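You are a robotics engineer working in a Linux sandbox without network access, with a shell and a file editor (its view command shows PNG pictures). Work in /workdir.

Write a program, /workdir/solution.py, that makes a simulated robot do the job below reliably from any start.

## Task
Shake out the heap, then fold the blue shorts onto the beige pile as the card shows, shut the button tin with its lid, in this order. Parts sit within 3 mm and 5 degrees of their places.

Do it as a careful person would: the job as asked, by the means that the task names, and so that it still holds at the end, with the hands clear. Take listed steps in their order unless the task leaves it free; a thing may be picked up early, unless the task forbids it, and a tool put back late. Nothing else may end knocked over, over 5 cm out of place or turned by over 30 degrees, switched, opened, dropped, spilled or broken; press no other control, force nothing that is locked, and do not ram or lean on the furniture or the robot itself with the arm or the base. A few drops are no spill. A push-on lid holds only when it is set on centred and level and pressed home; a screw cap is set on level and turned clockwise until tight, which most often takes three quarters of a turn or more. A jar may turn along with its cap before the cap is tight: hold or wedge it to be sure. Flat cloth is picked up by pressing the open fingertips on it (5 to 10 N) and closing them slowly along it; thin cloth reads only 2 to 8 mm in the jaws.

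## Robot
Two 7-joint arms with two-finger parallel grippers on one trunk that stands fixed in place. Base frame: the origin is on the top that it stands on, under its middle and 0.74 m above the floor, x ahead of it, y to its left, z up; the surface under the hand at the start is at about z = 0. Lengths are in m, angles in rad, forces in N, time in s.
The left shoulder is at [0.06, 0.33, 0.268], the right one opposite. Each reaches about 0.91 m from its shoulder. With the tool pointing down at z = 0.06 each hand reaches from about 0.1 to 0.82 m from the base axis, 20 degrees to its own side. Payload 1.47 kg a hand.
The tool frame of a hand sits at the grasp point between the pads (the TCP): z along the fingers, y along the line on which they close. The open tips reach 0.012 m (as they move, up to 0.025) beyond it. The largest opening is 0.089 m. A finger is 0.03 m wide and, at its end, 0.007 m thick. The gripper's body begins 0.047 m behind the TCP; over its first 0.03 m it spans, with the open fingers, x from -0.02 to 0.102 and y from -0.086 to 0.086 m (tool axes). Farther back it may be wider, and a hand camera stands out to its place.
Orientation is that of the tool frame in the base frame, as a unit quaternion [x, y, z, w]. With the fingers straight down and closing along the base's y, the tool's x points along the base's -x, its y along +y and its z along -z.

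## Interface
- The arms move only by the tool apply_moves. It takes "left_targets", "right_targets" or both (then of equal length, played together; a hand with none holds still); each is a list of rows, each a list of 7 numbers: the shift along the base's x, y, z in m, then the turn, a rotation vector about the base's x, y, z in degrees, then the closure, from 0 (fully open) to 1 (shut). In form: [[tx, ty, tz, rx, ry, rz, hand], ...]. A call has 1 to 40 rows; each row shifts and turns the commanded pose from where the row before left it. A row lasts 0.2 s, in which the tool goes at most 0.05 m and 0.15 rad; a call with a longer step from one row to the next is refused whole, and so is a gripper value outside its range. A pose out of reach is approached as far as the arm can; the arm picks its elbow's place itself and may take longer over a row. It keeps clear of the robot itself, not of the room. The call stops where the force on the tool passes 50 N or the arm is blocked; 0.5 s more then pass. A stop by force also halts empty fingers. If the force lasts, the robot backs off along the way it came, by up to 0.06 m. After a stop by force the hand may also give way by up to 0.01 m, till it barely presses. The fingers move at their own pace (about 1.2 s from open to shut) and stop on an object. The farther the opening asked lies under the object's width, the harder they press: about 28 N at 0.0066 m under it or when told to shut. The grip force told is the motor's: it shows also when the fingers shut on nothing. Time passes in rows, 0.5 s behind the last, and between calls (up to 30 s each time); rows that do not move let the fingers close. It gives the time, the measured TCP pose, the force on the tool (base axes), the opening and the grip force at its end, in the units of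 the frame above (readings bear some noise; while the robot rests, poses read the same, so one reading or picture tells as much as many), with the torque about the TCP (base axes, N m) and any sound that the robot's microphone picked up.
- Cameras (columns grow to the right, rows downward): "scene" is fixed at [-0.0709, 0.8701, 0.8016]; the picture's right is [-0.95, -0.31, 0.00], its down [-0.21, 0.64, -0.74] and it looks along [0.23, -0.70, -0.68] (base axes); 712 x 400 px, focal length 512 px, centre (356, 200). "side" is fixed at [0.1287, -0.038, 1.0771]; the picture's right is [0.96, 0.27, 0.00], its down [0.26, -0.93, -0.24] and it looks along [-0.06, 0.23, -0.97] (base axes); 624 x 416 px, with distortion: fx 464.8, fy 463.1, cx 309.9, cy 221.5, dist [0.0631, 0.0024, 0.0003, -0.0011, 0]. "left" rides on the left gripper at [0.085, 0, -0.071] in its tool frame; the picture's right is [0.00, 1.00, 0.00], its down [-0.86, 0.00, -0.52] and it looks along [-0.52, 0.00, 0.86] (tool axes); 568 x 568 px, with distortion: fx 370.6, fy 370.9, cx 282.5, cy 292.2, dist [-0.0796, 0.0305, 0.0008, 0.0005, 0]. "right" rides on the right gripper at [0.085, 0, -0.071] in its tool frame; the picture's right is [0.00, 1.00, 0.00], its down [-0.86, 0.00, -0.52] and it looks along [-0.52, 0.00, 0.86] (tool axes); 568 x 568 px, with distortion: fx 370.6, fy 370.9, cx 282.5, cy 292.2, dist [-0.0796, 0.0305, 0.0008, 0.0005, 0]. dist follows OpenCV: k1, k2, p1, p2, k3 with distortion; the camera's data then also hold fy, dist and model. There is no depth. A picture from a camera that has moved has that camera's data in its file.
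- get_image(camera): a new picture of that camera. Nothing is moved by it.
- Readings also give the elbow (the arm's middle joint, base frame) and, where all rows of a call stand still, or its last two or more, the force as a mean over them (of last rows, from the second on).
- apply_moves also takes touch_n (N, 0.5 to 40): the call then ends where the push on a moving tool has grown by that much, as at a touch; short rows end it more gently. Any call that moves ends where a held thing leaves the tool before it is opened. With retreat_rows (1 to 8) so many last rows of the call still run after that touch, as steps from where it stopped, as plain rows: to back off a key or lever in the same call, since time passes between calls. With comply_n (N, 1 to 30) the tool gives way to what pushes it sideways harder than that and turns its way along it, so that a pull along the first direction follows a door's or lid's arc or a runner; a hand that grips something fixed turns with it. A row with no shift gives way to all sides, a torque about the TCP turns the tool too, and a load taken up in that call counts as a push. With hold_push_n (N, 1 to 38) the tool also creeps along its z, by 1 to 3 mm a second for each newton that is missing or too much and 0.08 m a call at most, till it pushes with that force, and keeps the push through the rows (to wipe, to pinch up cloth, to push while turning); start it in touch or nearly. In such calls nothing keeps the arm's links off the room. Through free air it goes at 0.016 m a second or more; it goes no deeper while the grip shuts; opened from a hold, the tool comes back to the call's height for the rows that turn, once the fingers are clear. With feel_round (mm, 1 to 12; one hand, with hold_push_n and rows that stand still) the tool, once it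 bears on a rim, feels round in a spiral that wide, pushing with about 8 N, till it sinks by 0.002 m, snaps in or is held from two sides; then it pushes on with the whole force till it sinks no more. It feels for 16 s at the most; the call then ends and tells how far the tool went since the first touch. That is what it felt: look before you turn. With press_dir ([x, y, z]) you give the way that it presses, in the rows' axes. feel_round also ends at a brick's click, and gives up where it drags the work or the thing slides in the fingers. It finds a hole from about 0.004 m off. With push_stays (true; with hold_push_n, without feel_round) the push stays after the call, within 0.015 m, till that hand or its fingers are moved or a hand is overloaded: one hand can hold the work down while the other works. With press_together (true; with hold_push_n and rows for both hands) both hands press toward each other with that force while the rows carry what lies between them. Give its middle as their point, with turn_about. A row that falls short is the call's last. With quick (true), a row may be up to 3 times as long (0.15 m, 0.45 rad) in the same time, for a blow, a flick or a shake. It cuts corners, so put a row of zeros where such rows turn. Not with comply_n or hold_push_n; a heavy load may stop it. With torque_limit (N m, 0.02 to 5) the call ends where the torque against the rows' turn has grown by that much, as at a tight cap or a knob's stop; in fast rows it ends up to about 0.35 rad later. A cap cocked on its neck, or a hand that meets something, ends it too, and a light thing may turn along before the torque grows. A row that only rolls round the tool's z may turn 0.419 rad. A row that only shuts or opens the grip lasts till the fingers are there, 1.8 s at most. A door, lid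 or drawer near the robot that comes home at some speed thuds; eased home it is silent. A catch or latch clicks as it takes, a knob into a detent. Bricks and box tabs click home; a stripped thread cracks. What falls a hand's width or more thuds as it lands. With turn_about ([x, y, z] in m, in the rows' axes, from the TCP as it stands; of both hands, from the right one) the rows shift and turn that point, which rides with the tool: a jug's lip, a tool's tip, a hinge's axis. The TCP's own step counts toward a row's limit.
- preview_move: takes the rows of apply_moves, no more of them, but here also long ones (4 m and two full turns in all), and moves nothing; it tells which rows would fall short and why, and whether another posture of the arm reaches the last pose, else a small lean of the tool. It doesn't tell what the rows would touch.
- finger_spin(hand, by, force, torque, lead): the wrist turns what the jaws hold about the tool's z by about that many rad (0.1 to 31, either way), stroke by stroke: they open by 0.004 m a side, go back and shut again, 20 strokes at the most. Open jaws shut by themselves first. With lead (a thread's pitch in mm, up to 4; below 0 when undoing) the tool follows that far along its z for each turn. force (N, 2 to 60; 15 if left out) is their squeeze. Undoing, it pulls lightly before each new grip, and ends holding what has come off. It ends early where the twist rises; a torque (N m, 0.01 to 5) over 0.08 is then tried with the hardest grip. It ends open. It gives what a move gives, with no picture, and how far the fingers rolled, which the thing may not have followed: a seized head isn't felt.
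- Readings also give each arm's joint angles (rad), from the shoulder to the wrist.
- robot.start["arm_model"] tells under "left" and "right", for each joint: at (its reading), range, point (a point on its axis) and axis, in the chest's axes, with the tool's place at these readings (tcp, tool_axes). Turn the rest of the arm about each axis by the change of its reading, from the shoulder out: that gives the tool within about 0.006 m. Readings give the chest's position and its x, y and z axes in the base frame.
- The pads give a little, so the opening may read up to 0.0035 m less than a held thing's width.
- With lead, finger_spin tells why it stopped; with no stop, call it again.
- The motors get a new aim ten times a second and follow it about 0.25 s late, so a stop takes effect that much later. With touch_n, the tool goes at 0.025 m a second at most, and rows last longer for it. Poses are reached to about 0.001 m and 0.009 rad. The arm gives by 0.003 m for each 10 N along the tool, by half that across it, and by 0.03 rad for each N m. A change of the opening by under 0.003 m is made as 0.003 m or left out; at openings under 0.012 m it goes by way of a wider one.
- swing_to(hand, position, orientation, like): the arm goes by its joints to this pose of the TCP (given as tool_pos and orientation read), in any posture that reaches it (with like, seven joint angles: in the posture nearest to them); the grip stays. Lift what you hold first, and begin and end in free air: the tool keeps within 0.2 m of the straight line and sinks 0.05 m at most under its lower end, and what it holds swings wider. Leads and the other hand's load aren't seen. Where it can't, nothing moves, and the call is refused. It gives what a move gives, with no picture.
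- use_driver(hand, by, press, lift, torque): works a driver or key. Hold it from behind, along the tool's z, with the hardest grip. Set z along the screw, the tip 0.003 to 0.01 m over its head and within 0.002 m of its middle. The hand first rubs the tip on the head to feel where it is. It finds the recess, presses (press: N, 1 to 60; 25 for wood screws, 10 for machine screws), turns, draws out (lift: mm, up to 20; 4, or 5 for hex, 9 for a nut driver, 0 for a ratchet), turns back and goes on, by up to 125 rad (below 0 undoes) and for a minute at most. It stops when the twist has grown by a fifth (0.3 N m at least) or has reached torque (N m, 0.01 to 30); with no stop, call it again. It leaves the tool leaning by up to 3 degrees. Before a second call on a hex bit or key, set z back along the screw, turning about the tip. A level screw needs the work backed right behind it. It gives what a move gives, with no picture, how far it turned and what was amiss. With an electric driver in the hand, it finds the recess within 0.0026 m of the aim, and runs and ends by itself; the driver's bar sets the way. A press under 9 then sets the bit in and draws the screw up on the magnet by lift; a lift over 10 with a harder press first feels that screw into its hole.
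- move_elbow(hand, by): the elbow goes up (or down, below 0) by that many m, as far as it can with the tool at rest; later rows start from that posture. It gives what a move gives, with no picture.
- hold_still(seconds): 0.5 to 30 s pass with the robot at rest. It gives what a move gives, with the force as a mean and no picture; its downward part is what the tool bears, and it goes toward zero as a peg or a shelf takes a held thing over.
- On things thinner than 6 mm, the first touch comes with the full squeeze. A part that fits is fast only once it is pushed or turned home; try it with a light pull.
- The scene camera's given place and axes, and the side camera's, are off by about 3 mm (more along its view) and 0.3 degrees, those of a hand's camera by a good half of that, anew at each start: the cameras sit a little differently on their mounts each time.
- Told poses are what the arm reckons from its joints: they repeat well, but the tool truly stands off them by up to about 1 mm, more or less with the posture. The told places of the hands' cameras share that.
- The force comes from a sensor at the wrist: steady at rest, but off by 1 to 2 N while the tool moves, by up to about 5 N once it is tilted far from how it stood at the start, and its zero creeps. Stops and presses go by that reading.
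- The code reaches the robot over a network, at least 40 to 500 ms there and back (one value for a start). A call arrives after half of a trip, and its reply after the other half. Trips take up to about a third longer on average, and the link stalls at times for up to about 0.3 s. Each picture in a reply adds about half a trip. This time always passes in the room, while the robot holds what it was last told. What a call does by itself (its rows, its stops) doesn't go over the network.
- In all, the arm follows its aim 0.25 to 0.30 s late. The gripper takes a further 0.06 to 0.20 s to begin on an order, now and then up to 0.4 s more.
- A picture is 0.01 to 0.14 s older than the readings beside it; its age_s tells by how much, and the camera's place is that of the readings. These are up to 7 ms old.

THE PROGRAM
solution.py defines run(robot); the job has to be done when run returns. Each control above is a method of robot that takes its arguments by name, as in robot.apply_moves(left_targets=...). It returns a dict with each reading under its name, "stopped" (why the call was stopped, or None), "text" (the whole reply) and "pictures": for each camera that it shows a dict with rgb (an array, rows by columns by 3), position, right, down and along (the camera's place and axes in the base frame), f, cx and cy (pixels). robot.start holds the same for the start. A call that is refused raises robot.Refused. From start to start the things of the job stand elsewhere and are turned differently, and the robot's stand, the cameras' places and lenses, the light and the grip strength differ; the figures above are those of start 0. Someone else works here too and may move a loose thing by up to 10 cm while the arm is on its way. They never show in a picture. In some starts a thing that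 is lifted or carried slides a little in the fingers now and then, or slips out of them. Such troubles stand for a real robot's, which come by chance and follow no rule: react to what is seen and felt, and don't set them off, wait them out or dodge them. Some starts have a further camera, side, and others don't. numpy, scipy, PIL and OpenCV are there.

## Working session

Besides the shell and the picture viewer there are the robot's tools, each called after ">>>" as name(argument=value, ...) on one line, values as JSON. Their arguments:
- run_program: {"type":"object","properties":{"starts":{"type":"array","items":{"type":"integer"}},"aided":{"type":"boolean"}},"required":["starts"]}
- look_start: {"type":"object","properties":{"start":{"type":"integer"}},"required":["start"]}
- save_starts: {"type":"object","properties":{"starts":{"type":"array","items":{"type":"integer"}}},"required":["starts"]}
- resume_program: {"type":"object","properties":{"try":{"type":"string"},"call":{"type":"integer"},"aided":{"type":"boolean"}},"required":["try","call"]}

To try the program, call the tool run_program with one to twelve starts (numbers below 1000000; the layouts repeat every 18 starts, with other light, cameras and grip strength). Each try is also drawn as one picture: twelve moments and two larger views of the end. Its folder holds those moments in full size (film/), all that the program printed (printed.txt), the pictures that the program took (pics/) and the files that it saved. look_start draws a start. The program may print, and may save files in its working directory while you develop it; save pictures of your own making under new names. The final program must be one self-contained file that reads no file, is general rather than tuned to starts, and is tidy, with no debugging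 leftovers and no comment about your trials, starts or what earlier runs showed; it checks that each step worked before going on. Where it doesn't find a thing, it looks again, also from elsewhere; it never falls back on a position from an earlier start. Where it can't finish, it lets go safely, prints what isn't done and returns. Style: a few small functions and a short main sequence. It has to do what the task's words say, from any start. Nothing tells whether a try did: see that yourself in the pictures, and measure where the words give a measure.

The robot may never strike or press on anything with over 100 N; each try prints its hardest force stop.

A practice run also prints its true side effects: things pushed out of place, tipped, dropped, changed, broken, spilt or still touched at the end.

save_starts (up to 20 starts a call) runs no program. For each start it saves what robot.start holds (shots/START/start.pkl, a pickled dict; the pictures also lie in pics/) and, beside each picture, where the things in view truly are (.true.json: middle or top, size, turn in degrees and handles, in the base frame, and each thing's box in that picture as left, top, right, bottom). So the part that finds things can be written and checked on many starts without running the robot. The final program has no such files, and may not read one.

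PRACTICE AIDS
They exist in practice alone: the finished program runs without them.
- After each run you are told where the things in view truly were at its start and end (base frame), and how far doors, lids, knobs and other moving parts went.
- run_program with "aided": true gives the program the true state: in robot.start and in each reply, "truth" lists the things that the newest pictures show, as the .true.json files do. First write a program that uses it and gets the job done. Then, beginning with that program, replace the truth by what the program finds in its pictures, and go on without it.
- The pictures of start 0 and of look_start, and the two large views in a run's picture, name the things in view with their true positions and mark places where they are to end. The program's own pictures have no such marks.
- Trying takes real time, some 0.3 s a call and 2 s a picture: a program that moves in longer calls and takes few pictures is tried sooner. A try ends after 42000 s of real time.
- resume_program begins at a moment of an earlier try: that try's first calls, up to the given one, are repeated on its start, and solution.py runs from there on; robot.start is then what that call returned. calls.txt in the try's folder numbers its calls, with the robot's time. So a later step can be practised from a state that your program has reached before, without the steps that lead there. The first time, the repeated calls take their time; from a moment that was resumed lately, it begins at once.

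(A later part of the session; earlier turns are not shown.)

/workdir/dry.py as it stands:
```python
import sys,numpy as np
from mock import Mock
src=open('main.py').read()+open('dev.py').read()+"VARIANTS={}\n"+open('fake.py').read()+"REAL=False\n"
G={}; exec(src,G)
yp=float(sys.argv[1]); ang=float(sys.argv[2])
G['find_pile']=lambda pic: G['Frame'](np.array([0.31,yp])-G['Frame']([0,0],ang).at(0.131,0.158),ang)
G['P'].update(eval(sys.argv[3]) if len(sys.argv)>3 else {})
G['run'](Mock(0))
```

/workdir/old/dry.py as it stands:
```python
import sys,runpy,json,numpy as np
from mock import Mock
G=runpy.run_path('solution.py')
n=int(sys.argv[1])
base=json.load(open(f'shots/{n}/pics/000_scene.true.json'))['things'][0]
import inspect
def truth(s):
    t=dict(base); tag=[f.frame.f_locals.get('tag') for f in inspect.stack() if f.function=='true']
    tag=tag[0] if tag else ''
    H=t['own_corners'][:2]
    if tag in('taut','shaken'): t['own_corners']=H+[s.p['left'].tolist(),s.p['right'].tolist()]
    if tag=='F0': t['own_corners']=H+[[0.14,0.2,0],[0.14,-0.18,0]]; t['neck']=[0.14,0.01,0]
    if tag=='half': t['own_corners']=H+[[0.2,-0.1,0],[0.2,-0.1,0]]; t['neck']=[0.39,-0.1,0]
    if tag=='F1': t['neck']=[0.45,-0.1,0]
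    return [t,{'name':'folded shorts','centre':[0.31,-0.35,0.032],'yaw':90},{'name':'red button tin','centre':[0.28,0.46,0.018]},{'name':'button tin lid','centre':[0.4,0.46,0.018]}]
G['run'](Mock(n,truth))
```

View /workdir/v/a.png

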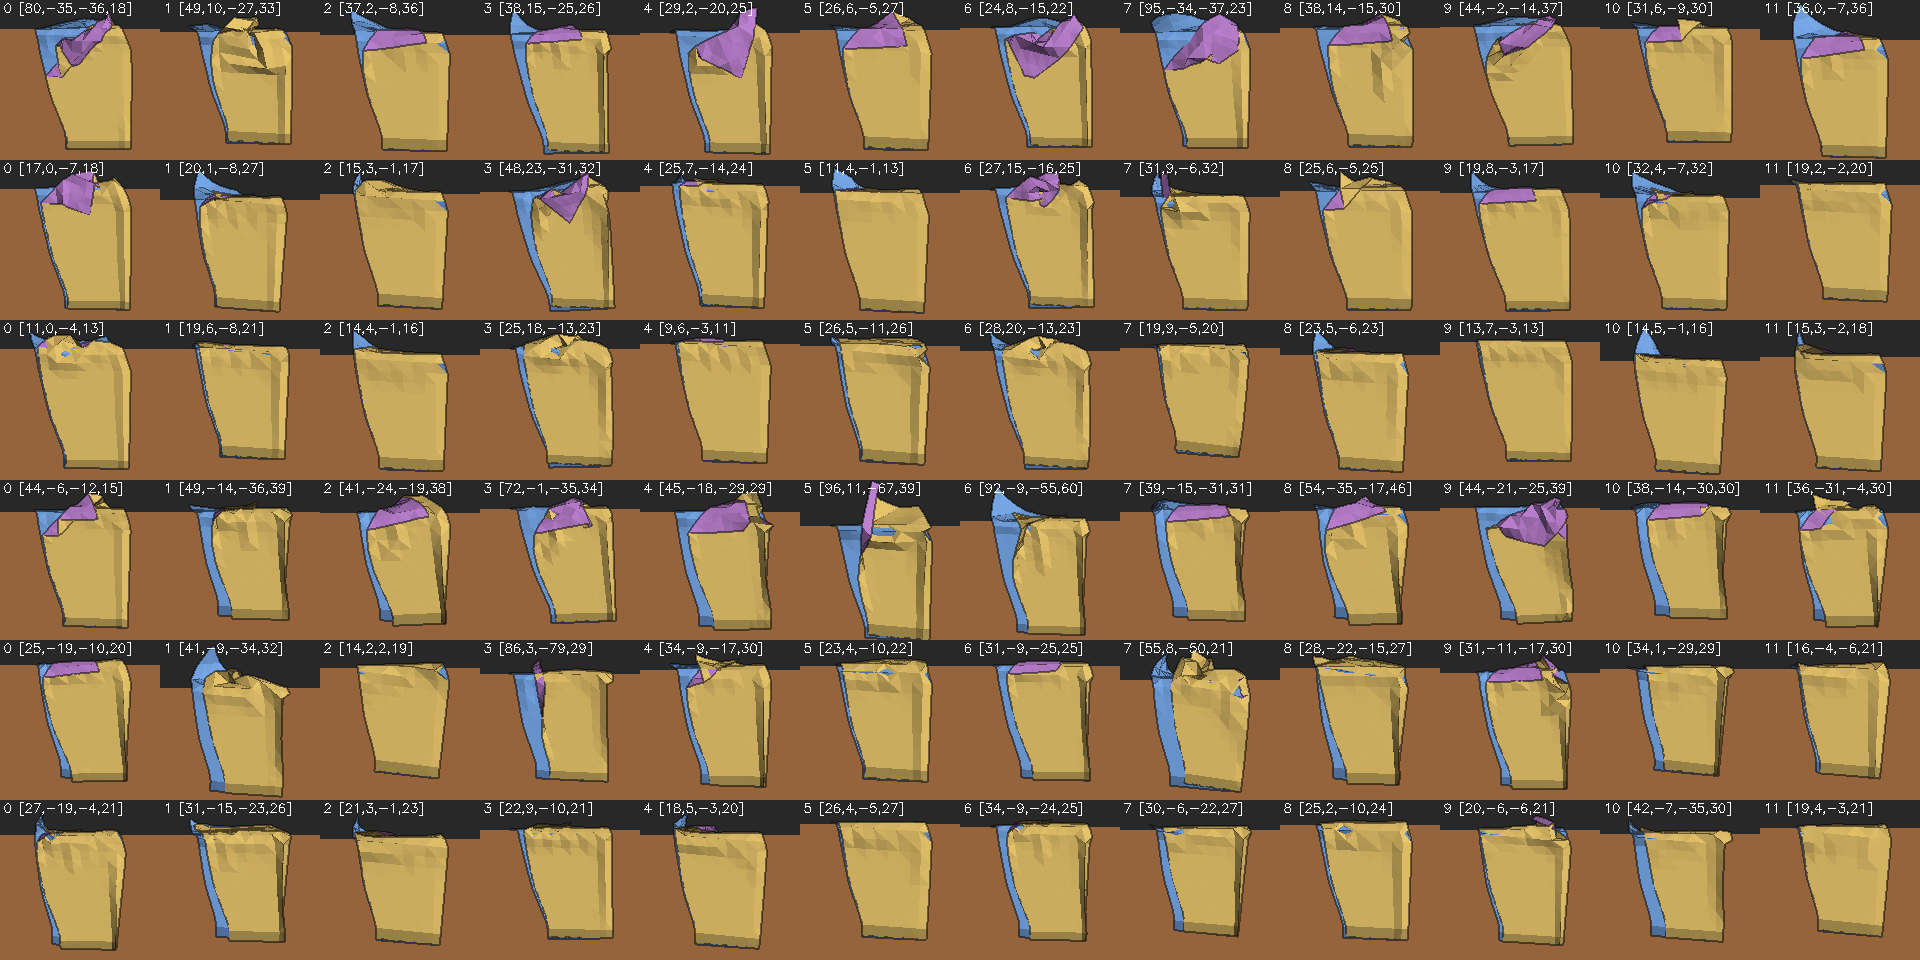

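```bash
cd /workdir; ls; wc -l main.py dev.py; cat main.py
```

```text
band.py
base.py
core.py
crop.py
crop2.py
dbg.py
dev.py
dl.sh
dry.py
dry2.py
dual.py
e.py
e_kin.py
e_lid.py
fake.py
fake1.py
fin.py
gp.py
hangs.py
kin.py
lg.py
lib.py
log.txt
main.py
mk.py
mock.py
mont.py
old
ov.py
pics
pile.py
pn.py
qs.py
res10.py
runs
seg.py
shots
solution.py
start0
sur
t.py
t2.py
tips.py
tr.py
v
  766 main.py
  141 dev.py
  907 total
"""Shakes out the blue shorts, folds them onto the pile and shuts the button tin."""
from collections import namedtuple

import cv2
import numpy as np
from scipy import ndimage
from scipy.spatial.transform import Rotation as Rot

HANDS = ("left", "right")
SIDE = {"left": 1, "right": -1}
OTHER = {"left": "right", "right": "left"}
SHOULDER = {h: np.array([0.06, 0.33 * s, 0.268]) for h, s in SIDE.items()}
FULL = 0.089
TIPS = 0.024
TABLE_EDGE, WAIST_X = 0.485, 0.125
PILE_TOP, BOARD_TOP = 0.04, 0.01
HANG_AT, HANG_TOP = np.array([0.35, 0.05]), 0.84
VIEW_TURNS = (100, 75, 50)
# The way of one leg over the other, as shares of its width and of each hand's rise.
SWEEP, SWEEP_RISE = ((0.06, 0.45), (0.25, 0.85), (0.5, 1), (0.85, 0.25), (1, 0)), {"left": 0.11, "right": 0.17}

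# Outlines as (down from the waist, out from the centre line).
HALF = np.array([[0, 0], [0, 0.185], [0.04, 0.185], [0.15, 0.228], [0.28, 0.258], [0.465, 0.29], [0.465, 0.07], [0.28, 0]])
FOLDED = np.array([[0, 0], [0, 0.19], [0.04, 0.19], [0.075, 0.205], [0.075, 0.30], [0.24, 0.29], [0.27, 0.278], [0.27, 0]])
PILE_BOX = np.array([[-0.003, -0.002], [0.274, 0.308]])
BOARD = np.array([[-0.02, -0.01], [-0.02, 0.335], [0.285, 0.335], [0.285, -0.01]])

CELL = 0.002
GX, GY = np.meshgrid(np.arange(0.0, 0.62, CELL), np.arange(-0.66, 0.66, CELL), indexing="ij")
GRID = np.stack([GX, GY], -1)

P = dict(angle=-3, nip=0.006, short=0.012, low=0.008, brush=0.045, fold=0.264, skew=0.016, bite=0.016, gap=0.055, lean=15, force=8, redo=False)

# Where and how the fingertips close on lying cloth.
Grip = namedtuple("Grip", "at yaw gap lean", defaults=(np.zeros(2),))
# Round things, with the mix of red, green and blue in which they stand out from what lies round them.
Disc = namedtuple("Disc", "name radius top mix least")
LID, TIN = Disc("lid", 0.0275, 0.025, (-1, 2, 0), 0.75), Disc("tin", 0.024, 0.036, (1, -2, 1), 0.38)
SHUT = LID._replace(top=0.04)


class Trouble(Exception):
    """A step did not work."""


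def note(*args, **more):
    pass


# ---------------------------------------------------------------- geometry

def unit(v):
    return np.asarray(v, float) / (np.linalg.norm(v) + 1e-12)


def heading(deg):
    return np.array([np.cos(np.radians(deg)), np.sin(np.radians(deg))])


def bearing(v):
    return np.degrees(np.arctan2(v[1], v[0]))


class Frame:
    """Axes on the table: the first points down the garment from its waist, the second to the left."""

    def __init__(self, origin, angle):
        self.origin, self.angle = np.asarray(origin, float), angle
        self.axes = np.array([heading(angle), heading(angle + 90)])

    def at(self, down, out):
        return self.origin + np.array([down, out]) @ self.axes

    def local(self, points):
        return (points - self.origin) @ self.axes.T

    def mask(self, outline):
        cells = (self.origin + outline @ self.axes - GRID[0, 0]) / CELL
        return cv2.fillPoly(np.zeros(GX.shape, np.uint8), [np.round(cells[:, ::-1]).astype(np.int32)], 1) > 0


# ---------------------------------------------------------------- arms

def attitude(hand, state):
    """Tool orientation for a state (x, y, z, yaw, lean x, lean y, opening), leaned further if out of reach."""
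    upright = Rot.from_euler("z", state[3], degrees=True) * Rot.from_quat([1, 0, 0, 0])
    arm = state[:3] - SHOULDER[hand]

    def leaned(extra):
        lean = np.radians(state[4:6] + extra * unit(arm[:2]))
        return Rot.from_rotvec([lean[1], -lean[0], 0]) * upright

    def span(extra):
        along = leaned(extra).apply([0, 0, 1])
        back = arm - 0.247 * along
        axial = back @ along
        return np.hypot(axial, np.sqrt(max(back @ back - axial ** 2, 0)) - 0.076)

    extra = 0.0
    while span(extra) > 0.625 and extra < 110:
        extra += 1.0
    while extra <= 0 and span(extra) < 0.135 and extra > -45:
        extra -= 1.0
    return leaned(extra)


class Arms:
    """Both hands, moved along straight lines between states."""

    def __init__(self, robot):
        self.robot, self.now = robot, robot.start
        self.state, self.sent, self.pile = {}, {}, None

    def tcp(self, hand):
        return np.array(self.now[hand + "_tool_pos"], float)

    def width(self, hand):
        return self.now[hand + "_gripper_width"]

    def holds(self, hand):
        return self.state[hand][6] == 0 and self.width(hand) > 0.0005

    def picture(self, camera):
        return self.robot.get_image(camera=camera)["pictures"][camera]

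    def sync(self, hand):
        self.state[hand][:3] = self.tcp(hand)
        self.sent[hand] = (self.tcp(hand), Rot.from_quat(self.now[hand + "_orientation"]))

    def swing(self, hand, at, yaw, lean, gap):
        state = np.array([*at, yaw, *lean, gap], float)
        azimuth = np.radians(bearing(state[:2] - SHOULDER[hand][:2])) * -SIDE[hand]
        try:
            self.now = self.robot.swing_to(hand=hand, position=state[:3].tolist(), like=[azimuth, -0.5, 0, 1.8, 0, 1.2, 0],
                                           orientation=attitude(hand, state).as_quat().tolist())
        except self.robot.Refused:
            return self.move({hand: dict(at=state)}, speed=0.08)
        self.state[hand] = state
        self.sync(hand)

    def goal(self, hand, at=(), z=None, up=0.0, yaw=None, lean=None, gap=None):
        s = self.state[hand].copy()
        s[:len(at)] = at
        for part, value in ((2, z), (3, yaw), (slice(4, 6), lean), (6, gap)):
            if value is not None:
                s[part] = value
        s[2] += up
        return s

    def rows(self, goals, speed, count):
        """Rows that take the hands from their states to these goals together."""
        turn = 0.14 if speed <= 0.05 else 0.3
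        while True:
            rows, ends = {h: [] for h in goals}, {}
            for h, goal in goals.items():
                pos, rot = self.sent[h]
                off = (attitude(h, self.state[h]).inv() * rot).as_rotvec()
                for share in np.arange(1, count + 1) / count:
                    s = self.state[h] + (goal - self.state[h]) * share
                    r = attitude(h, s) * Rot.from_rotvec(off * (1 - share))
                    rows[h].append([*(s[:3] - pos), *(r * rot.inv()).as_rotvec(degrees=True), np.clip(1 - s[6] / FULL, 0, 1)])
                    pos, rot = s[:3], r
                ends[h] = (pos, rot)
            steps = np.concatenate(list(rows.values()))
            over = max(np.linalg.norm(steps[:, :3], axis=1).max() / speed,
                       np.radians(np.linalg.norm(steps[:, 3:6], axis=1).max()) / turn)
            if over <= 1 or count > 200:
                self.state.update(goals)
                self.sent.update(ends)
                return rows
            count = max(count + 1, int(count * min(over, 2)))

    def move(self, *legs, speed=0.045, **options):
        """Each leg maps hands to changes (at, z, up, yaw, lean, gap) and may set speed or rows. True if all was done."""
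        hands = [h for h in HANDS if any(h in leg for leg in legs)]
        rows = {h: [] for h in hands}
        for leg in legs:
            goals = {h: self.goal(h, **leg.get(h, {})) for h in hands}
            if leg.get("speed", speed) > 0.05:
                options["quick"] = True
            for h, more in self.rows(goals, leg.get("speed", speed), leg.get("rows", 1)).items():
                rows[h] += more
        for first in range(0, len(rows[hands[0]]), 40):
            targets = {h + "_targets": np.array(rows[h][first:first + 40]).tolist() for h in hands}
            self.now = self.robot.apply_moves(**targets, **options)
            if self.now["stopped"]:
                break
        short = max(np.linalg.norm(self.tcp(h) - self.sent[h][0]) for h in hands) > 0.008
        note("move", arms=self, hands=hands)
        if short or self.now["stopped"] or "hold_push_n" in options:
            for h in hands:
                self.sync(h)
        return not (short or self.now["stopped"])

    def carry(self, holders, *legs, **options):
        """A move after which these hands must still hold cloth."""
        done = self.move(*legs, **options)
        if not all(self.holds(h) for h in holders):
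            raise Trouble("the cloth is not in the fingers")
        return done


def overhead(hand, x, y, height=0.5):
    """Goal at which the hand's camera looks straight down on (x, y)."""
    yaw = bearing(np.array([x, y]) - SHOULDER[hand][:2]) * 0.5
    return dict(at=[*(np.array([x, y]) - 0.036 * heading(yaw)), height - 0.105], yaw=yaw, lean=31 * heading(yaw), gap=FULL)


def sideways(hand, target, back, z, turn=90, lean=40):
    """Goal at which the open hand points in at target from its own side, with its camera underneath."""
    yaw = turn * SIDE[hand]
    return dict(at=[*(target[:2] + back * heading(yaw)), z], yaw=yaw, lean=-lean * heading(yaw), gap=FULL)


def viewpoint(hand, turn=VIEW_TURNS[0]):
    return sideways(hand, HANG_AT, 0.22, 0.14, turn, 50)


def tips_at(hand, place, z, yaw, lean=(0, 0), **more):
    """Goal that has the ends of the fingers at this place and height."""
    along = attitude(hand, np.array([*place, z + TIPS, yaw, *lean])).apply([0, 0, 1])
    return dict(at=np.array([*place, z]) - TIPS * along, yaw=yaw, lean=lean, **more)


def shake(hands, times, depth=0.09):
    return [{**{h: dict(up=s * depth) for h in hands}, "speed": 0.14} for _ in range(times) for s in (-1, 0, 1, 0)]


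# ---------------------------------------------------------------- pictures

def project(pic, points):
    d = np.asarray(points, float) - pic["position"]
    depth = np.maximum(d @ pic["along"], 1e-3)
    x, y = d @ pic["right"] / depth, d @ pic["down"] / depth
    k1, k2, p1, p2, k3 = pic.get("dist", np.zeros(5))
    r = np.minimum(x * x + y * y, 2.0)
    s = 1 + k1 * r + k2 * r * r + k3 * r ** 3
    x, y = x * s + 2 * p1 * x * y + p2 * (r + 2 * x * x), y * s + p1 * (r + 2 * y * y) + 2 * p2 * x * y
    return np.stack([pic["cx"] + pic["f"] * x, pic["cy"] + pic.get("fy", pic["f"]) * y], -1)


def sample(pic, image, points):
    uv = project(pic, points).astype(np.float32)
    return cv2.remap(image, uv[..., 0], uv[..., 1], cv2.INTER_LINEAR)


def unhidden(pic):
    """Pixels of a hand's picture that its open fingers leave free."""
    rows, cols = np.indices(pic["rgb"].shape[:2])
    x, y = (cols - pic["cx"]) / pic["f"], (rows - pic["cy"]) / pic["f"]
    return (((abs(x) < 0.34) | (y < 0.12)) & (y < 0.68)).astype(np.float32)


def blue(pic, least):
    rgb = cv2.GaussianBlur(pic["rgb"].astype(np.float32), (0, 0), 0.8)
    tint = (rgb[..., 2] - rgb[..., 0]) / (rgb[..., 2] + rgb[..., 0] + 10)
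    return ((tint > least) & (rgb.min(2) < 215) & ((tint > 0) | (rgb.max(2) < 150))).astype(np.float32)


def largest(mask):
    labels, count = ndimage.label(mask)
    return labels == 1 + np.argmax(np.bincount(labels.ravel())[1:]) if count else mask


def plane(z):
    return np.dstack([GX, GY, np.broadcast_to(z, GX.shape)])


def find_pile(pic):
    """The pile's frame, with the origin at the right end of its waistband."""
    rgb = cv2.GaussianBlur(sample(pic, pic["rgb"], plane(PILE_TOP)).astype(np.float32), (0, 0), 0.8) + 5
    r, g, b = np.log(rgb).transpose(2, 0, 1)
    olive = (g - r > -0.29) & (g - r < -0.06) & (b - g < -0.27) & (r > 4) & (r < 5.5)
    core = largest(ndimage.binary_erosion(olive, iterations=15))
    if not core.any():
        return None
    alike = (abs(g - r - np.median((g - r)[core])) < 0.055) & (abs(r - np.median(r[core]) + 0.1) < 0.28)
    mask = ndimage.binary_fill_holes(largest(ndimage.binary_opening(alike, iterations=3)))
    rim = GRID[mask & ~ndimage.binary_erosion(mask)]

    def on_edges(angle):
        reach = Frame([0, 0], angle).local(rim) * [1, -1]
        return np.exp(-((reach - np.percentile(reach, 94, axis=0)) / 0.002) ** 2).sum()

    turned = Frame([0, 0], max(np.arange(-30, 30, 0.25), key=on_edges))
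    down, out = turned.local(rim).T
    far, right = np.percentile(down, 94) + CELL / 2, np.percentile(out, 6) - CELL / 2
    if not (0.24 < far - np.percentile(down, 5) < 0.31 and 0.24 < np.percentile(out, 99) - right < 0.36):
        return None
    return Frame(turned.at(far - FOLDED[:, 0].max(), right), turned.angle)


def ground(pile):
    """Height of what cloth would lie on, over the grid."""
    return np.maximum(BOARD_TOP * pile.mask(BOARD), PILE_TOP * pile.mask(FOLDED))


def cloth_map(pics, pile, thickness=0.005):
    """Where the shorts lie; each cell is taken from the nearest camera that sees it."""
    points = plane(ndimage.gaussian_filter(ground(pile), 5) + thickness)
    cloth, nearest = np.zeros(GX.shape, bool), np.full(GX.shape, np.inf)
    for pic in pics:
        far = np.linalg.norm(GRID - pic["position"][:2], axis=2)
        better = (sample(pic, unhidden(pic), points) > 0.5) & (far < nearest)
        cloth[better], nearest[better] = sample(pic, blue(pic, -0.05), points)[better] > 0.5, far[better]
    cloth &= np.hypot(GX, GY) > 0.09
    return ndimage.binary_fill_holes(largest(ndimage.binary_opening(cloth, iterations=2)))


def lower_edge(pic, empty):
    """Height below which the camera sees no hanging cloth, over the grid; empty is the same view without it."""
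    eye = np.asarray(pic["position"])
    bearings = bearing(HANG_AT - eye[:2]) + np.arange(-28, 28, 0.25)
    slopes = np.arange(0.03, -0.5, -0.004)
    rays = np.stack(np.broadcast_arrays(*heading(bearings), slopes[:, None]), -1)
    now, before = (np.log(sample(pic, cv2.GaussianBlur(p["rgb"].astype(np.float32), (0, 0), 1.2), eye + rays) + 8) for p in (pic, empty))
    change = now - before
    change -= np.median(change[-30:], axis=(0, 1))
    cloth = (change[..., 2] - change[..., 0] > 0.3) | (change[..., 0] < -0.65)
    labels = ndimage.label(ndimage.binary_opening(cloth, iterations=2))[0]
    hanging = (labels > 0) & np.isin(labels, labels[slopes > -0.12]) & (np.bincount(labels.ravel())[labels] > 100)
    edge = np.where(hanging, slopes[:, None], 0.5).min(0)
    towards = (np.degrees(np.arctan2(GY - eye[1], GX - eye[0])) - bearings[0] + 90) % 360 - 90 + bearings[0]
    return eye[2] + np.linalg.norm(GRID - eye[:2], axis=2) * np.interp(towards, bearings, edge, 0.5, 0.5)


def lowest_tip(pics, empties):
    """The lowest end of the hanging cloth, from views round it."""
    bottom = ndimage.gaussian_filter(np.max([lower_edge(*pair) for pair in zip(pics, empties)], axis=0), 1.5)
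    bottom[np.linalg.norm(GRID - HANG_AT, axis=2) > 0.15] = 1
    low = np.unravel_index(bottom.argmin(), bottom.shape)
    eye = np.asarray(pics[1]["position"])
    slope = (bottom - eye[2]) / (np.linalg.norm(GRID - eye[:2], axis=2) + 1e-3)
< truncated lines 383-507 >
..._lowest(arms, holder, length, yaw)
        tip = note("tip", arms=arms, holder=holder, tip=tip) or tip
        length = arms.tcp(holder)[2] - tip[2]

        def jaws(back, z):
            return {**sideways(free, np.array(tip), back, z, 90, 68), "gap": 0.07}

        arms.carry([holder], {holder: dict(z=length + 0.155), free: jaws(0.14, 0.14), "speed": 0.03}, {free: jaws(0.008, 0.135)},
                   {free: jaws(0.008, 0.174), "speed": 0.025})
        note("before grip", arms=arms, free=free)
        arms.carry([holder], {free: dict(gap=0.0)})
        note("gripped", arms=arms, free=free)
        if arms.holds(free):
            return np.linalg.norm(arms.tcp(holder) - arms.tcp(free))
        arms.move({free: dict(gap=FULL)}, {free: viewpoint(free)})
    raise Trouble("the lowest tip was missed")


def hand_over(arms, giver, length):
    """Bring the lower hand up, and open the other once it is below."""
    taker, apart = OTHER[giver], max(0.22, 0.5 * length)

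    def pair(z_giver, z_taker):
        return {h: dict(at=[HANG_AT[0], HANG_AT[1] + SIDE[h] * apart / 2, z], yaw=90 * SIDE[h], lean=[0, -35 * SIDE[h]])
                for h, z in ((giver, z_giver), (taker, z_taker))}

    arms.carry([taker], pair(0.5, 0.5), pair(0.35, 0.35 + 0.6 * length), {giver: dict(gap=FULL)},
               {giver: sideways(giver, HANG_AT, 0.26, 0.3)}, speed=0.07)
    return taker


def lay_open(arms, y, length):
    """Shake the shorts by both hands, swing their lower edge in and draw them out on the table."""

    def pair(x, z, **more):
        return {**{h: dict(at=[x, y + SIDE[h] * 0.43 * length, z], yaw=90 * SIDE[h], lean=[0, 0]) for h in HANDS}, **more}

    arms.carry(HANDS, pair(0.33, 0.62, speed=0.07), *shake(HANDS, 3))
    note("spread", arms=arms)
    arms.carry(HANDS, pair(0.18, 0.535, rows=4), pair(0.18, 0.495), pair(0.19, 0.455), pair(0.22, 0.42),
               pair(0.38, 0.29), pair(0.54, 0.15), pair(0.595, 0.07), speed=0.05)
    note("laid held", arms=arms)


def open_shorts(cloth):
    """Frame of the shorts if they lie open."""
    points = GRID[cloth]
    right, left = (points[np.argmax(points @ [-1, 0.75 * side])] for side in (-1, 1))
    shorts = Frame((left + right) / 2, bearing(left - right) - 90)
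    fit = overlap(cloth, shorts, np.vstack([HALF, HALF[::-1] * [1, -1]]), 0.26)
    good = fit > 0.85 and abs(shorts.angle) < 15
    good = note("open", cloth=cloth, frame=shorts, fit=fit, waist=np.linalg.norm(left - right), good=good) or good
    return shorts if good else None


def shake_out(arms, pile, y, holder):
    """Go from lowest tip to lowest tip until the hands have both outer hem corners and the shorts come to lie open."""
    length, ready = 0.56, False
    for _ in range(12):
        length = take_lowest(arms, holder, length)
        if not (ready and length > 0.6):
            holder, length, ready = hand_over(arms, holder, length), 0.68, True
            continue
        lay_open(arms, y, length)
        arms.carry(["right"], {"left": dict(gap=FULL)}, {"left": dict(up=0.2), "speed": 0.07})
        cloth = survey(arms, pile, y, hands=["left"])
        shorts = open_shorts(cloth)
        if shorts:
            return shorts
        note("again", arms=arms)
        arms.carry(["right"], {"left": sideways("left", HANG_AT, 0.26, 0.3), "right": dict(at=[0.5, y - 0.2, 0.3])}, speed=0.07)
        holder, length, ready = "right", 0.68, False
    raise Trouble("the shorts do not come open")


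def draw_in(arms, pile, shorts):
    """Press the open shorts at the waist and slide them in, square, until most of the legs lie on the table."""
    beside = shorts.local(pile.at(0.05, BOARD[:, 1].max() + 0.03))[1]
    spots = {"left": (0.04, 0.12), "right": (0.04, np.clip(beside, -0.14, -0.05))}

    def tips(hand, frame, z):
        return tips_at(hand, frame.at(*spots[hand]), z, frame.angle + 70 * SIDE[hand], gap=0.02)

    for h in HANDS:
        arms.move({h: dict(gap=FULL)}, {h: dict(z=max(arms.tcp(h)[2], 0.2))}, {h: tips(h, shorts, 0.1)}, {h: tips(h, shorts, 0.008), "speed": 0.045}, speed=0.08)
        arms.move({h: {}, "rows": 4}, hold_push_n=6, push_stays=True)
    note("pressed", arms=arms)
    target = Frame([WAIST_X, shorts.origin[1]], P["angle"])
    arms.move({h: tips(h, target, arms.tcp(h)[2] - TIPS) for h in HANDS}, speed=0.012, hold_push_n=6)
    arms.move({h: dict(up=0.08) for h in HANDS})


def fold_legs(arms, pile, y):
    """Lay the right half on the left one by its side seam, held taut, and brush the seam over."""
    cloth = survey(arms, pile, y)
    shorts = open_shorts(cloth)
    if not shorts:
        raise Trouble("the shorts do not lie open")
    local = shorts.local(GRID[cloth])
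    far = shorts.local(pile.at(PILE_BOX[1, 0], 0.22))[0]
    downs = {"left": 0.025, "right": min(far - 0.012, 0.34)}
    grips = {h: Grip(shorts.at(down, edge_at(local, down, -1) + P["nip"]), shorts.angle, 0.04) for h, down in downs.items()}
    ends = {h: np.array([down, edge_at(local, down, 1) - P["nip"] - 0.02 - P["short"]]) for h, down in downs.items()}
    taut = np.linalg.norm(ends["left"] - ends["right"]) - 0.005
    pinch(arms, pile, grips)
    note("seam taken", arms=arms, downs=downs, ends=ends)

    def swept(share, rise, **more):
        tips = {h: np.array([*((1 - share) * shorts.local(grips[h].at) + share * ends[h]),
                             0.012 + PILE_TOP * (1 - share) + rise * SWEEP_RISE[h]]) for h in HANDS}
        tips["right"][0] = tips["left"][0] + np.sqrt(taut ** 2 - ((tips["right"] - tips["left"])[1:] ** 2).sum())
        leans = {"left": [0, -20 * min(1, 2 - 2 * share)], "right": [0, 0]}
        return {**{h: tips_at(h, shorts.at(*tips[h][:2]), tips[h][2], shorts.angle, leans[h]) for h in HANDS}, **more}

    def brush(out, z, **more):
        return {h: tips_at(h, shorts.at(*(ends[h] + [0, out])), z, shorts.angle, **more) for h in HANDS}

    arms.carry(HANDS, *[swept(*stage) for stage in SWEEP], speed=0.04)
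    note("leg held", arms=arms)
    arms.move(brush(0, P["low"]), brush(0, P["low"], gap=0.025))
    arms.move({**brush(P["brush"], P["low"]), "speed": 0.015}, brush(P["brush"], 0.08))


def doubled_shorts(cloth):
    """Frame of the doubled shorts, with the origin at the waist end of their fold."""
    points = GRID[cloth]
    corner = points[np.argmax(points @ [-1, -1])]
    rough = Frame(corner, 0).local(points)
    downs = np.arange(0.04, 0.23, 0.02)
    slope, offset = np.polyfit(downs, [edge_at(rough, down, -1) for down in downs], 1)
    shorts = Frame(corner + [0, offset], np.degrees(np.arctan(slope)))
    local = shorts.local(points)
    shorts = Frame(shorts.at(np.percentile(local[(local[:, 1] > 0.02) & (local[:, 1] < 0.17), 0], 1), 0), shorts.angle)
    fit = overlap(cloth, shorts, HALF, 0.3)
    note("doubled", cloth=cloth, frame=shorts, fit=fit)
    if fit < 0.75:
        raise Trouble("the legs do not lie on each other")
    return shorts


def take_fold_line(arms, pile, y):
    """Pinch both ends of the fold line, the left one where the lower leg shows beside the upper."""
    cloth = survey(arms, pile, y + 0.12)
    shorts = doubled_shorts(cloth)
    local = shorts.local(GRID[cloth])
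    hip, crotch, along = P["fold"] + P["skew"], P["fold"], np.arange(-0.04, 0.05, 0.01)
    slope, seam = np.polyfit(along, [edge_at(local, hip + d, 1) for d in along], 1)
    yaw = shorts.angle + np.degrees(np.arctan(slope)) + 90
    grips = {"left": Grip(shorts.at(hip, seam - P["bite"]), yaw, P["gap"], -P["lean"] * heading(yaw)),
             "right": Grip(shorts.at(crotch, edge_at(local, crotch - 0.025, -1) + 0.016), shorts.angle - 90, P["gap"])}
    pinch(arms, pile, grips, thickness=0.01, force=P["force"])
    note("hip taken", arms=arms, at=grips["left"].at, slope=slope, seam=seam)
    return shorts, {h: shorts.local(g.at) - [g.gap / 2 - 0.005, 0] for h, g in grips.items()}


def fold_onto_pile(arms, pile, shorts, spots):
    """Lift the doubled shorts by their fold line and draw them out on the pile, waistband on top."""

    def pair(frame, back, z, lean=0.0, wider=0.0, **more):
        return {**{h: tips_at(h, frame.at(spots[h][0] - back, spots[h][1] + wider * (h == "left")), z, frame.angle + 90 * SIDE[h],
                              -lean * frame.axes[0]) for h in HANDS}, **more}

    arms.carry(HANDS, pair(shorts, 0.02, 0.18), pair(shorts, 0.05, 0.38))
    before = arms.tcp("left")
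    arms.carry(HANDS, pair(shorts, 0.05, 0.38, wider=0.04), touch_n=3)
    spots["left"][1] += (arms.tcp("left") - before)[:2] @ shorts.axes[1] - 0.006
    note("stretched", arms=arms, spots=spots)
    target, reach = Frame(pile.at(0, 0.005), pile.angle), np.mean([spot[0] for spot in spots.values()])

    def over(down, height, **more):
        return pair(target, reach - down, PILE_TOP + height, 30, **more)

    arms.carry(HANDS, pair(shorts, 0.05, 0.38), *shake(HANDS, 2, 0.06), over(0.1, reach + 0.08, speed=0.05), {"rows": 2})
    note("over pile", arms=arms)
    arms.carry(HANDS, over(-0.015, reach + 0.03, rows=5), {"rows": 2}, over(0.03, reach - 0.035), over(reach - 0.04, 0.07, speed=0.03),
               over(reach, 0.028, speed=0.02), speed=0.05)
    note("on pile", arms=arms)
    arms.move({h: dict(gap=0.05) for h in HANDS}, over(reach + 0.005, 0.045, speed=0.02), over(reach + 0.03, 0.16))


def check_fold(arms, pile):
    """Look whether the shorts cover the pile to its edges and stick out nowhere."""
    arms.move({"right": overhead("right", *pile.at(0.15, 0.15), 0.55), "left": overhead("left", 0.36, 0.15)}, speed=0.08)
    pic = arms.picture("right")
    cloth = largest(ndimage.binary_opening(sample(pic, blue(pic, -0.05), plane(PILE_TOP + 0.01)) > 0.5, iterations=2))
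    local = pile.local(GRID[cloth]) if cloth.any() else np.zeros((1, 2))
    off = np.array([local.min(0), local.max(0)]) - PILE_BOX
    fit = overlap(cloth, pile, FOLDED, 1)
    note("done", arms=arms, pile=pile, off=off, fit=fit)
    if P["redo"] and (max(abs(off).max(), abs(off[1] - off[0]).max()) > 0.022 or fit < 0.85):
        raise Trouble("the shorts do not lie neatly on the pile")


def regain(arms, pile):
    """Get the shorts into one hand, from wherever they are; tells which."""
    holders = [h for h in HANDS if arms.holds(h)]
    if len(holders) == 2:
        return hand_over(arms, min(HANDS, key=lambda h: arms.tcp(h)[2]), 0.2)
    arms.move({h: dict(gap=FULL) for h in HANDS if h not in holders}, {h: dict(z=max(arms.tcp(h)[2], 0.25)) for h in HANDS})
    return holders[0] if holders else take_heap(arms, pile)


def fold_shorts(arms):
    pile = arms.pile = arms.pile or locate_pile(arms)
    shorts = shake_out(arms, pile, np.clip(pile.at(0.135, 0.44)[1], -0.06, -0.01), regain(arms, pile))
    draw_in(arms, pile, shorts)
    fold_legs(arms, pile, shorts.origin[1])
    fold_onto_pile(arms, pile, *take_fold_line(arms, pile, shorts.origin[1]))
    check_fold(arms, pile)


# ---------------------------------------------------------------- tin

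def look_for(arms, disc, spot, height, yaw, reach):
    """Look down with the left hand, the spot a little ahead of what the fingers may hold."""
    goal = dict(at=[*(spot - 0.07 * heading(yaw)), height - 0.105], yaw=yaw, lean=31 * heading(yaw))
    arms.move({"left": goal}, speed=0.07)
    return find_disc(arms.picture("left"), disc, spot, reach)


def locate_disc(arms, disc):
    """Middle of a round thing, from two opposite views, in which the camera's errors cancel."""
    for x, y, yaw in ((0.30, 0.40, 70), (0.30, 0.54, -70), (0.36, 0.47, 0)):
        spot = look_for(arms, disc, np.array([x, y]), 0.42, yaw, 0.2)
        if spot is not None:
            first, second = (look_for(arms, disc, spot, 0.25, yaw, 0.05) for yaw in (-80, 100))
            if first is not None and second is not None and np.linalg.norm(first - second) < 0.015:
                return (first + second) / 2
    raise Trouble(f"the {disc.name} is not seen")


def lower_on(arms, spot, start, end):
    """Lower the upright left hand over a spot until it touches."""
    arms.move({"left": dict(at=[*spot, 0.11], yaw=30, lean=[0, 0]), "speed": 0.07}, {"left": dict(z=start)})
    arms.move({"left": dict(z=end)}, touch_n=3)


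def feel_top(arms, spot):
    arms.move({"left": dict(z=max(arms.tcp("left")[2], 0.1))}, {"left": dict(gap=0.02)})
    lower_on(arms, spot, 0.085, 0.03)
    return arms.tcp("left")[2] - TIPS


def take_lid(arms):
    lid = locate_disc(arms, LID)
    top = feel_top(arms, lid)
    note("lid top", arms=arms, top=top, at=lid)
    if top < 0.012:
        raise Trouble("the lid is not where it was seen")
    arms.move({"left": dict(up=0.015)})
    arms.move({"left": dict(gap=0.075)}, {"left": dict(z=top + 0.008)}, {"left": dict(gap=0.0)}, {"left": dict(z=0.12)})
    if abs(arms.width("left") - 2 * LID.radius) > 0.004:
        raise Trouble("the lid is not in the fingers")


def shut_tin(arms):
    if arms.holds("left"):
        let_go(arms)
    take_lid(arms)
    tin = locate_disc(arms, TIN)
    if not arms.holds("left"):
        raise Trouble("the lid has left the fingers")
    lower_on(arms, tin, 0.075, 0.04)
    note("lid set", arms=arms, at=tin)
    if arms.tcp("left")[2] < 0.043:
        raise Trouble("the tin is not under the lid")
    arms.move({"left": dict(gap=0.075)})
    feel_top(arms, tin)
    arms.move({"left": {}, "rows": 5}, hold_push_n=25)
    top = arms.tcp("left")[2] - TIPS
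    note("lid pressed", arms=arms, top=top, at=tin)
    arms.move({"left": dict(z=0.12)})
    if abs(top - SHUT.top) > 0.004 or look_for(arms, SHUT, tin, 0.3, 30, 0.008) is None:
        raise Trouble("the lid does not sit on the tin")


# ---------------------------------------------------------------- job

def let_go(arms):
    """Set down on the free middle of the table whatever the hands hold, and lift them clear."""
    for h in HANDS:
        if arms.holds(h):
            arms.move({h: dict(z=max(arms.tcp(h)[2], 0.2))}, {h: dict(at=[0.33, 0.12 + 0.13 * SIDE[h], 0.2], lean=[0, 0])}, {h: dict(z=0.07)})
            arms.move({h: dict(z=0.025)}, touch_n=3)
        arms.move({h: dict(gap=FULL)}, {h: dict(z=max(arms.tcp(h)[2], 0.25))})


def attempt(arms, step, times, until):
    """Do a step, and again where its checks fail, while there is time; tells what is amiss in the end."""
    for _ in range(times):
        try:
            return step(arms)
        except (Trouble, arms.robot.Refused) as trouble:
            amiss = str(trouble)
            note("trouble", arms=arms, what=trouble)
        if arms.now["time"] > until:
            break
    return amiss


def run(robot):
    arms = Arms(robot)
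    arms.swing("right", **overhead("right", 0.36, -0.36, 0.465))
    arms.swing("left", **overhead("left", 0.32, 0.2))
    for step, job, until in ((fold_shorts, "fold the shorts onto the pile", 900), (shut_tin, "shut the tin", 1400)):
        amiss = attempt(arms, step, 8, until)
        let_go(arms)
        if amiss:
            print(f"Not done: {job} ({amiss}).")
```

```bash
cd /workdir; cat dev.py; cat mk.py; cat dl.sh; nproc
```

```text
# ================= development hooks
import time, traceback
T0 = time.time()
LOG = open("log.txt", "w", buffering=1)
SEEN = {}


def log(*a):
    LOG.write(" ".join(str(x) for x in a).replace(", ", ",") + "\n")


def r3(v):
    return np.round(np.asarray(v, float), 3).tolist()


def _picture(self, camera):
    g = self.robot.get_image(camera=camera)
    SEEN.update({t["name"]: t for t in g.get("truth", [])})
    return g["pictures"][camera]


Arms.picture = _picture
_am = Arms.__init__


class Counted:
    def __init__(self, robot):
        self.r, self.n = robot, 0
        self.start, self.Refused = robot.start, robot.Refused

    def __getattr__(self, name):
        def call(**kw):
            self.n += 1
            return getattr(self.r, name)(**kw)
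        return call


def true(arms, tag, cams=("scene",)):
    for c in cams:
        if c != "side" or P.get("has_side", c in arms.robot.start["pictures"]):
            arms.picture(c)
    t = SEEN.get("blue shorts")
    if t:
        log(f"#{arms.robot.n}", tag, "TRUE", t["own_corners"], "neck", t["neck"], "open", t["lies_open"], "top", t["top_z"],
            {k: v for k, v in t.items() if k not in ("own_corners", "neck", "lies_open", "top_z", "name", "centre", "box", "corners")} or "")
        return np.array(t["own_corners"])
    log(f"#{arms.robot.n}", tag)


def note(tag, arms=None, **k):
    if tag == "move":
        L = arms.now
        out = f"  #{arms.robot.n} t{L['time']:.1f} r{time.time()-T0:.0f}"
        for h in k["hands"]:
            e = arms.tcp(h) - arms.sent[h][0]
            a = (Rot.from_quat(L[h + "_orientation"]) * arms.sent[h][1].inv()).magnitude()
            out += f" | {h[0]} {r3(arms.tcp(h))} w{1000*arms.width(h):.1f} F{L[h+'_ft_force']}"
            if np.linalg.norm(e) > 0.008 or a > 0.06:
                out += f" OFF {r3(e)} {a:.2f}"
            out += f" q{np.round(L[h+'_joint angles'],2).tolist()}"
        log(out, *[l[:260] for l in L["text"].split("\n") if not l.startswith(("left_", "right_", "chest", "time", "left joints", "right joints"))])
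    elif tag == "disc":
        t = SEEN.get("red button tin" if k["disc"].name == "tin" else "button tin lid")
        log("#disc", k["disc"].name, f"{k['score']:.2f}", t and np.round(1000 * (np.array(k["at"]) - t["centre"][:2]), 1))
    elif tag.startswith("lid"):
        arms.picture("left")
        a, b = SEEN.get("red button tin"), SEEN.get("button tin lid")
        log("#" + tag, f"z {arms.tcp('left')[2]:.4f} at", np.round(k["at"], 4), "tin", a and a["centre"], "lid", b and b["centre"], b and b.get("tilt"))
    elif tag == "hang":
        true(arms, f"hang {k['holder']} {r3(arms.tcp(k['holder']))} bottom {k['bottom']:.3f}", ())
    elif tag == "tip":
        tip = k["tip"]
        T = true(arms, f"tip {r3(tip)}", ())
        if T is not None and AID:
            d = np.linalg.norm(T - arms.tcp(k["holder"]), axis=1)
            want = T[1 - d[:2].argmin()] if d[:2].min() < 0.07 else T[T[:, 2].argmin()]
            if np.linalg.norm(want - tip) > 0.045 and want[2] < 0.14:
                log("AID tip", r3(want))
                return tuple(want - [0, 0, 0.012])
    elif tag in ("before grip", "gripped"):
        true(arms, tag + f" {r3(arms.tcp(k['free']))} w{1000*arms.width(k['free']):.1f}", (k["free"],))
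    elif tag in ("open", "doubled"):
        T = true(ARMS[0], f"{tag} origin {r3(k['frame'].origin)} angle {k['frame'].angle:.1f} " + " ".join(f"{n}={v}" for n, v in k.items() if n not in ("cloth", "frame")), ())
        if tag == "open" and T is not None:
            SEEN["bottom"] = 0 if T[3, 1] > T[2, 1] else 1
            SEEN["before"] = None
            return AID and T[:2, 0].min() > 0.45 and T[2:, 0].max() < 0.3
        SEEN["before"] = T
    elif tag == "scooped":
        T = true(arms, f"scooped at {r3(k['at'])} w{1000*arms.width('left'):.1f} {1000*arms.width('right'):.1f} behind {k['left_behind']:.2f}")
        if T is not None and SEEN.get("before") is not None:
            i, moved = SEEN["bottom"], np.linalg.norm(T - SEEN["before"], axis=1)
            log("HELD" if moved[i] > 0.03 else "MISSED", "bottom H", r3(moved[i]), "top H", r3(moved[1 - i]))
    elif tag in ("trouble", "again"):
        true(arms, f"{tag} {k.get('what')}")
        if arms.now["time"] > CAP and "lid" not in str(k.get("what")) and "tin" not in str(k.get("what")):
            raise SystemError("out of practice time")
    elif tag == "done":
        pile = k["pile"]
        T = true(arms, f"done pile {r3(pile.origin)} {pile.angle} off {np.round(1000*k['off']).astype(int).tolist()} fit {k['fit']:.3f}", ("right", "left", "scene"))
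        if T is not None:
            log("#corners", np.round(1000 * np.c_[pile.local(T[:, :2]), T[:, 2]]).astype(int).tolist(), "top", SEEN["blue shorts"]["top_z"])
        if P.get("side"):
            arms.move({"right": sideways("right", pile.at(0.13, 0), 0.12, 0.1, 90, 45)}, speed=0.06)
            arms.picture("right")
    else:
        T = true(arms, tag + f" w{1000*arms.width('left'):.1f} {1000*arms.width('right'):.1f} " + " ".join(f"{n}={v}" for n, v in k.items()), ("scene", "side"))
        if T is not None and tag in ("over pile", "legs laid", "on pile"):
            log("#corners", tag, np.round(1000 * np.c_[arms.pile.local(T[:, :2]), T[:, 2]]).astype(int).tolist())


ARMS, CAP = [], 125


def _init(self, robot):
    _am(self, robot)
    ARMS.append(self)


Arms.__init__ = _init
_run = run


def run(robot):
    key = round(robot.start["right_tool_pos"][2], 4)
    P.update(VARIANTS.get(key, {}))
    log(key, P)
    robot = Counted(robot)
    try:
        _run(robot)
        print("finished")
    except Exception as e:
        log(traceback.format_exc()[-600:])
        print("ended:", repr(e)[:200])
        for c in ("scene", "left", "right"):
            robot.get_image(camera=c)


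AID = False
import sys,pickle
"""mk.py '{start: {...}}' : builds solution.py = main + dev + variants"""
V=eval(sys.argv[1]) if len(sys.argv)>1 else {}
keys={round(pickle.load(open(f'shots/{n}/start.pkl','rb'))['right_tool_pos'][2],4):v for n,v in V.items()}
assert len(keys)==len(V)
open('solution.py','w').write(open('main.py').read()+open('dev.py').read()+f'VARIANTS = {keys!r}\n'+(sys.argv[2] if len(sys.argv)>2 else ''))
#!/bin/bash
python3 dry.py "$@" | tail -3; grep -E "WRIST|REACH|CLOSE|Trace|Error|^#[0-9]+ (trouble|again)" log.txt | sed -E 's/ [Fq]\[[^]]*\]//g' | cut -c1-230; tail -1 log.txt | cut -c1-30
2
```

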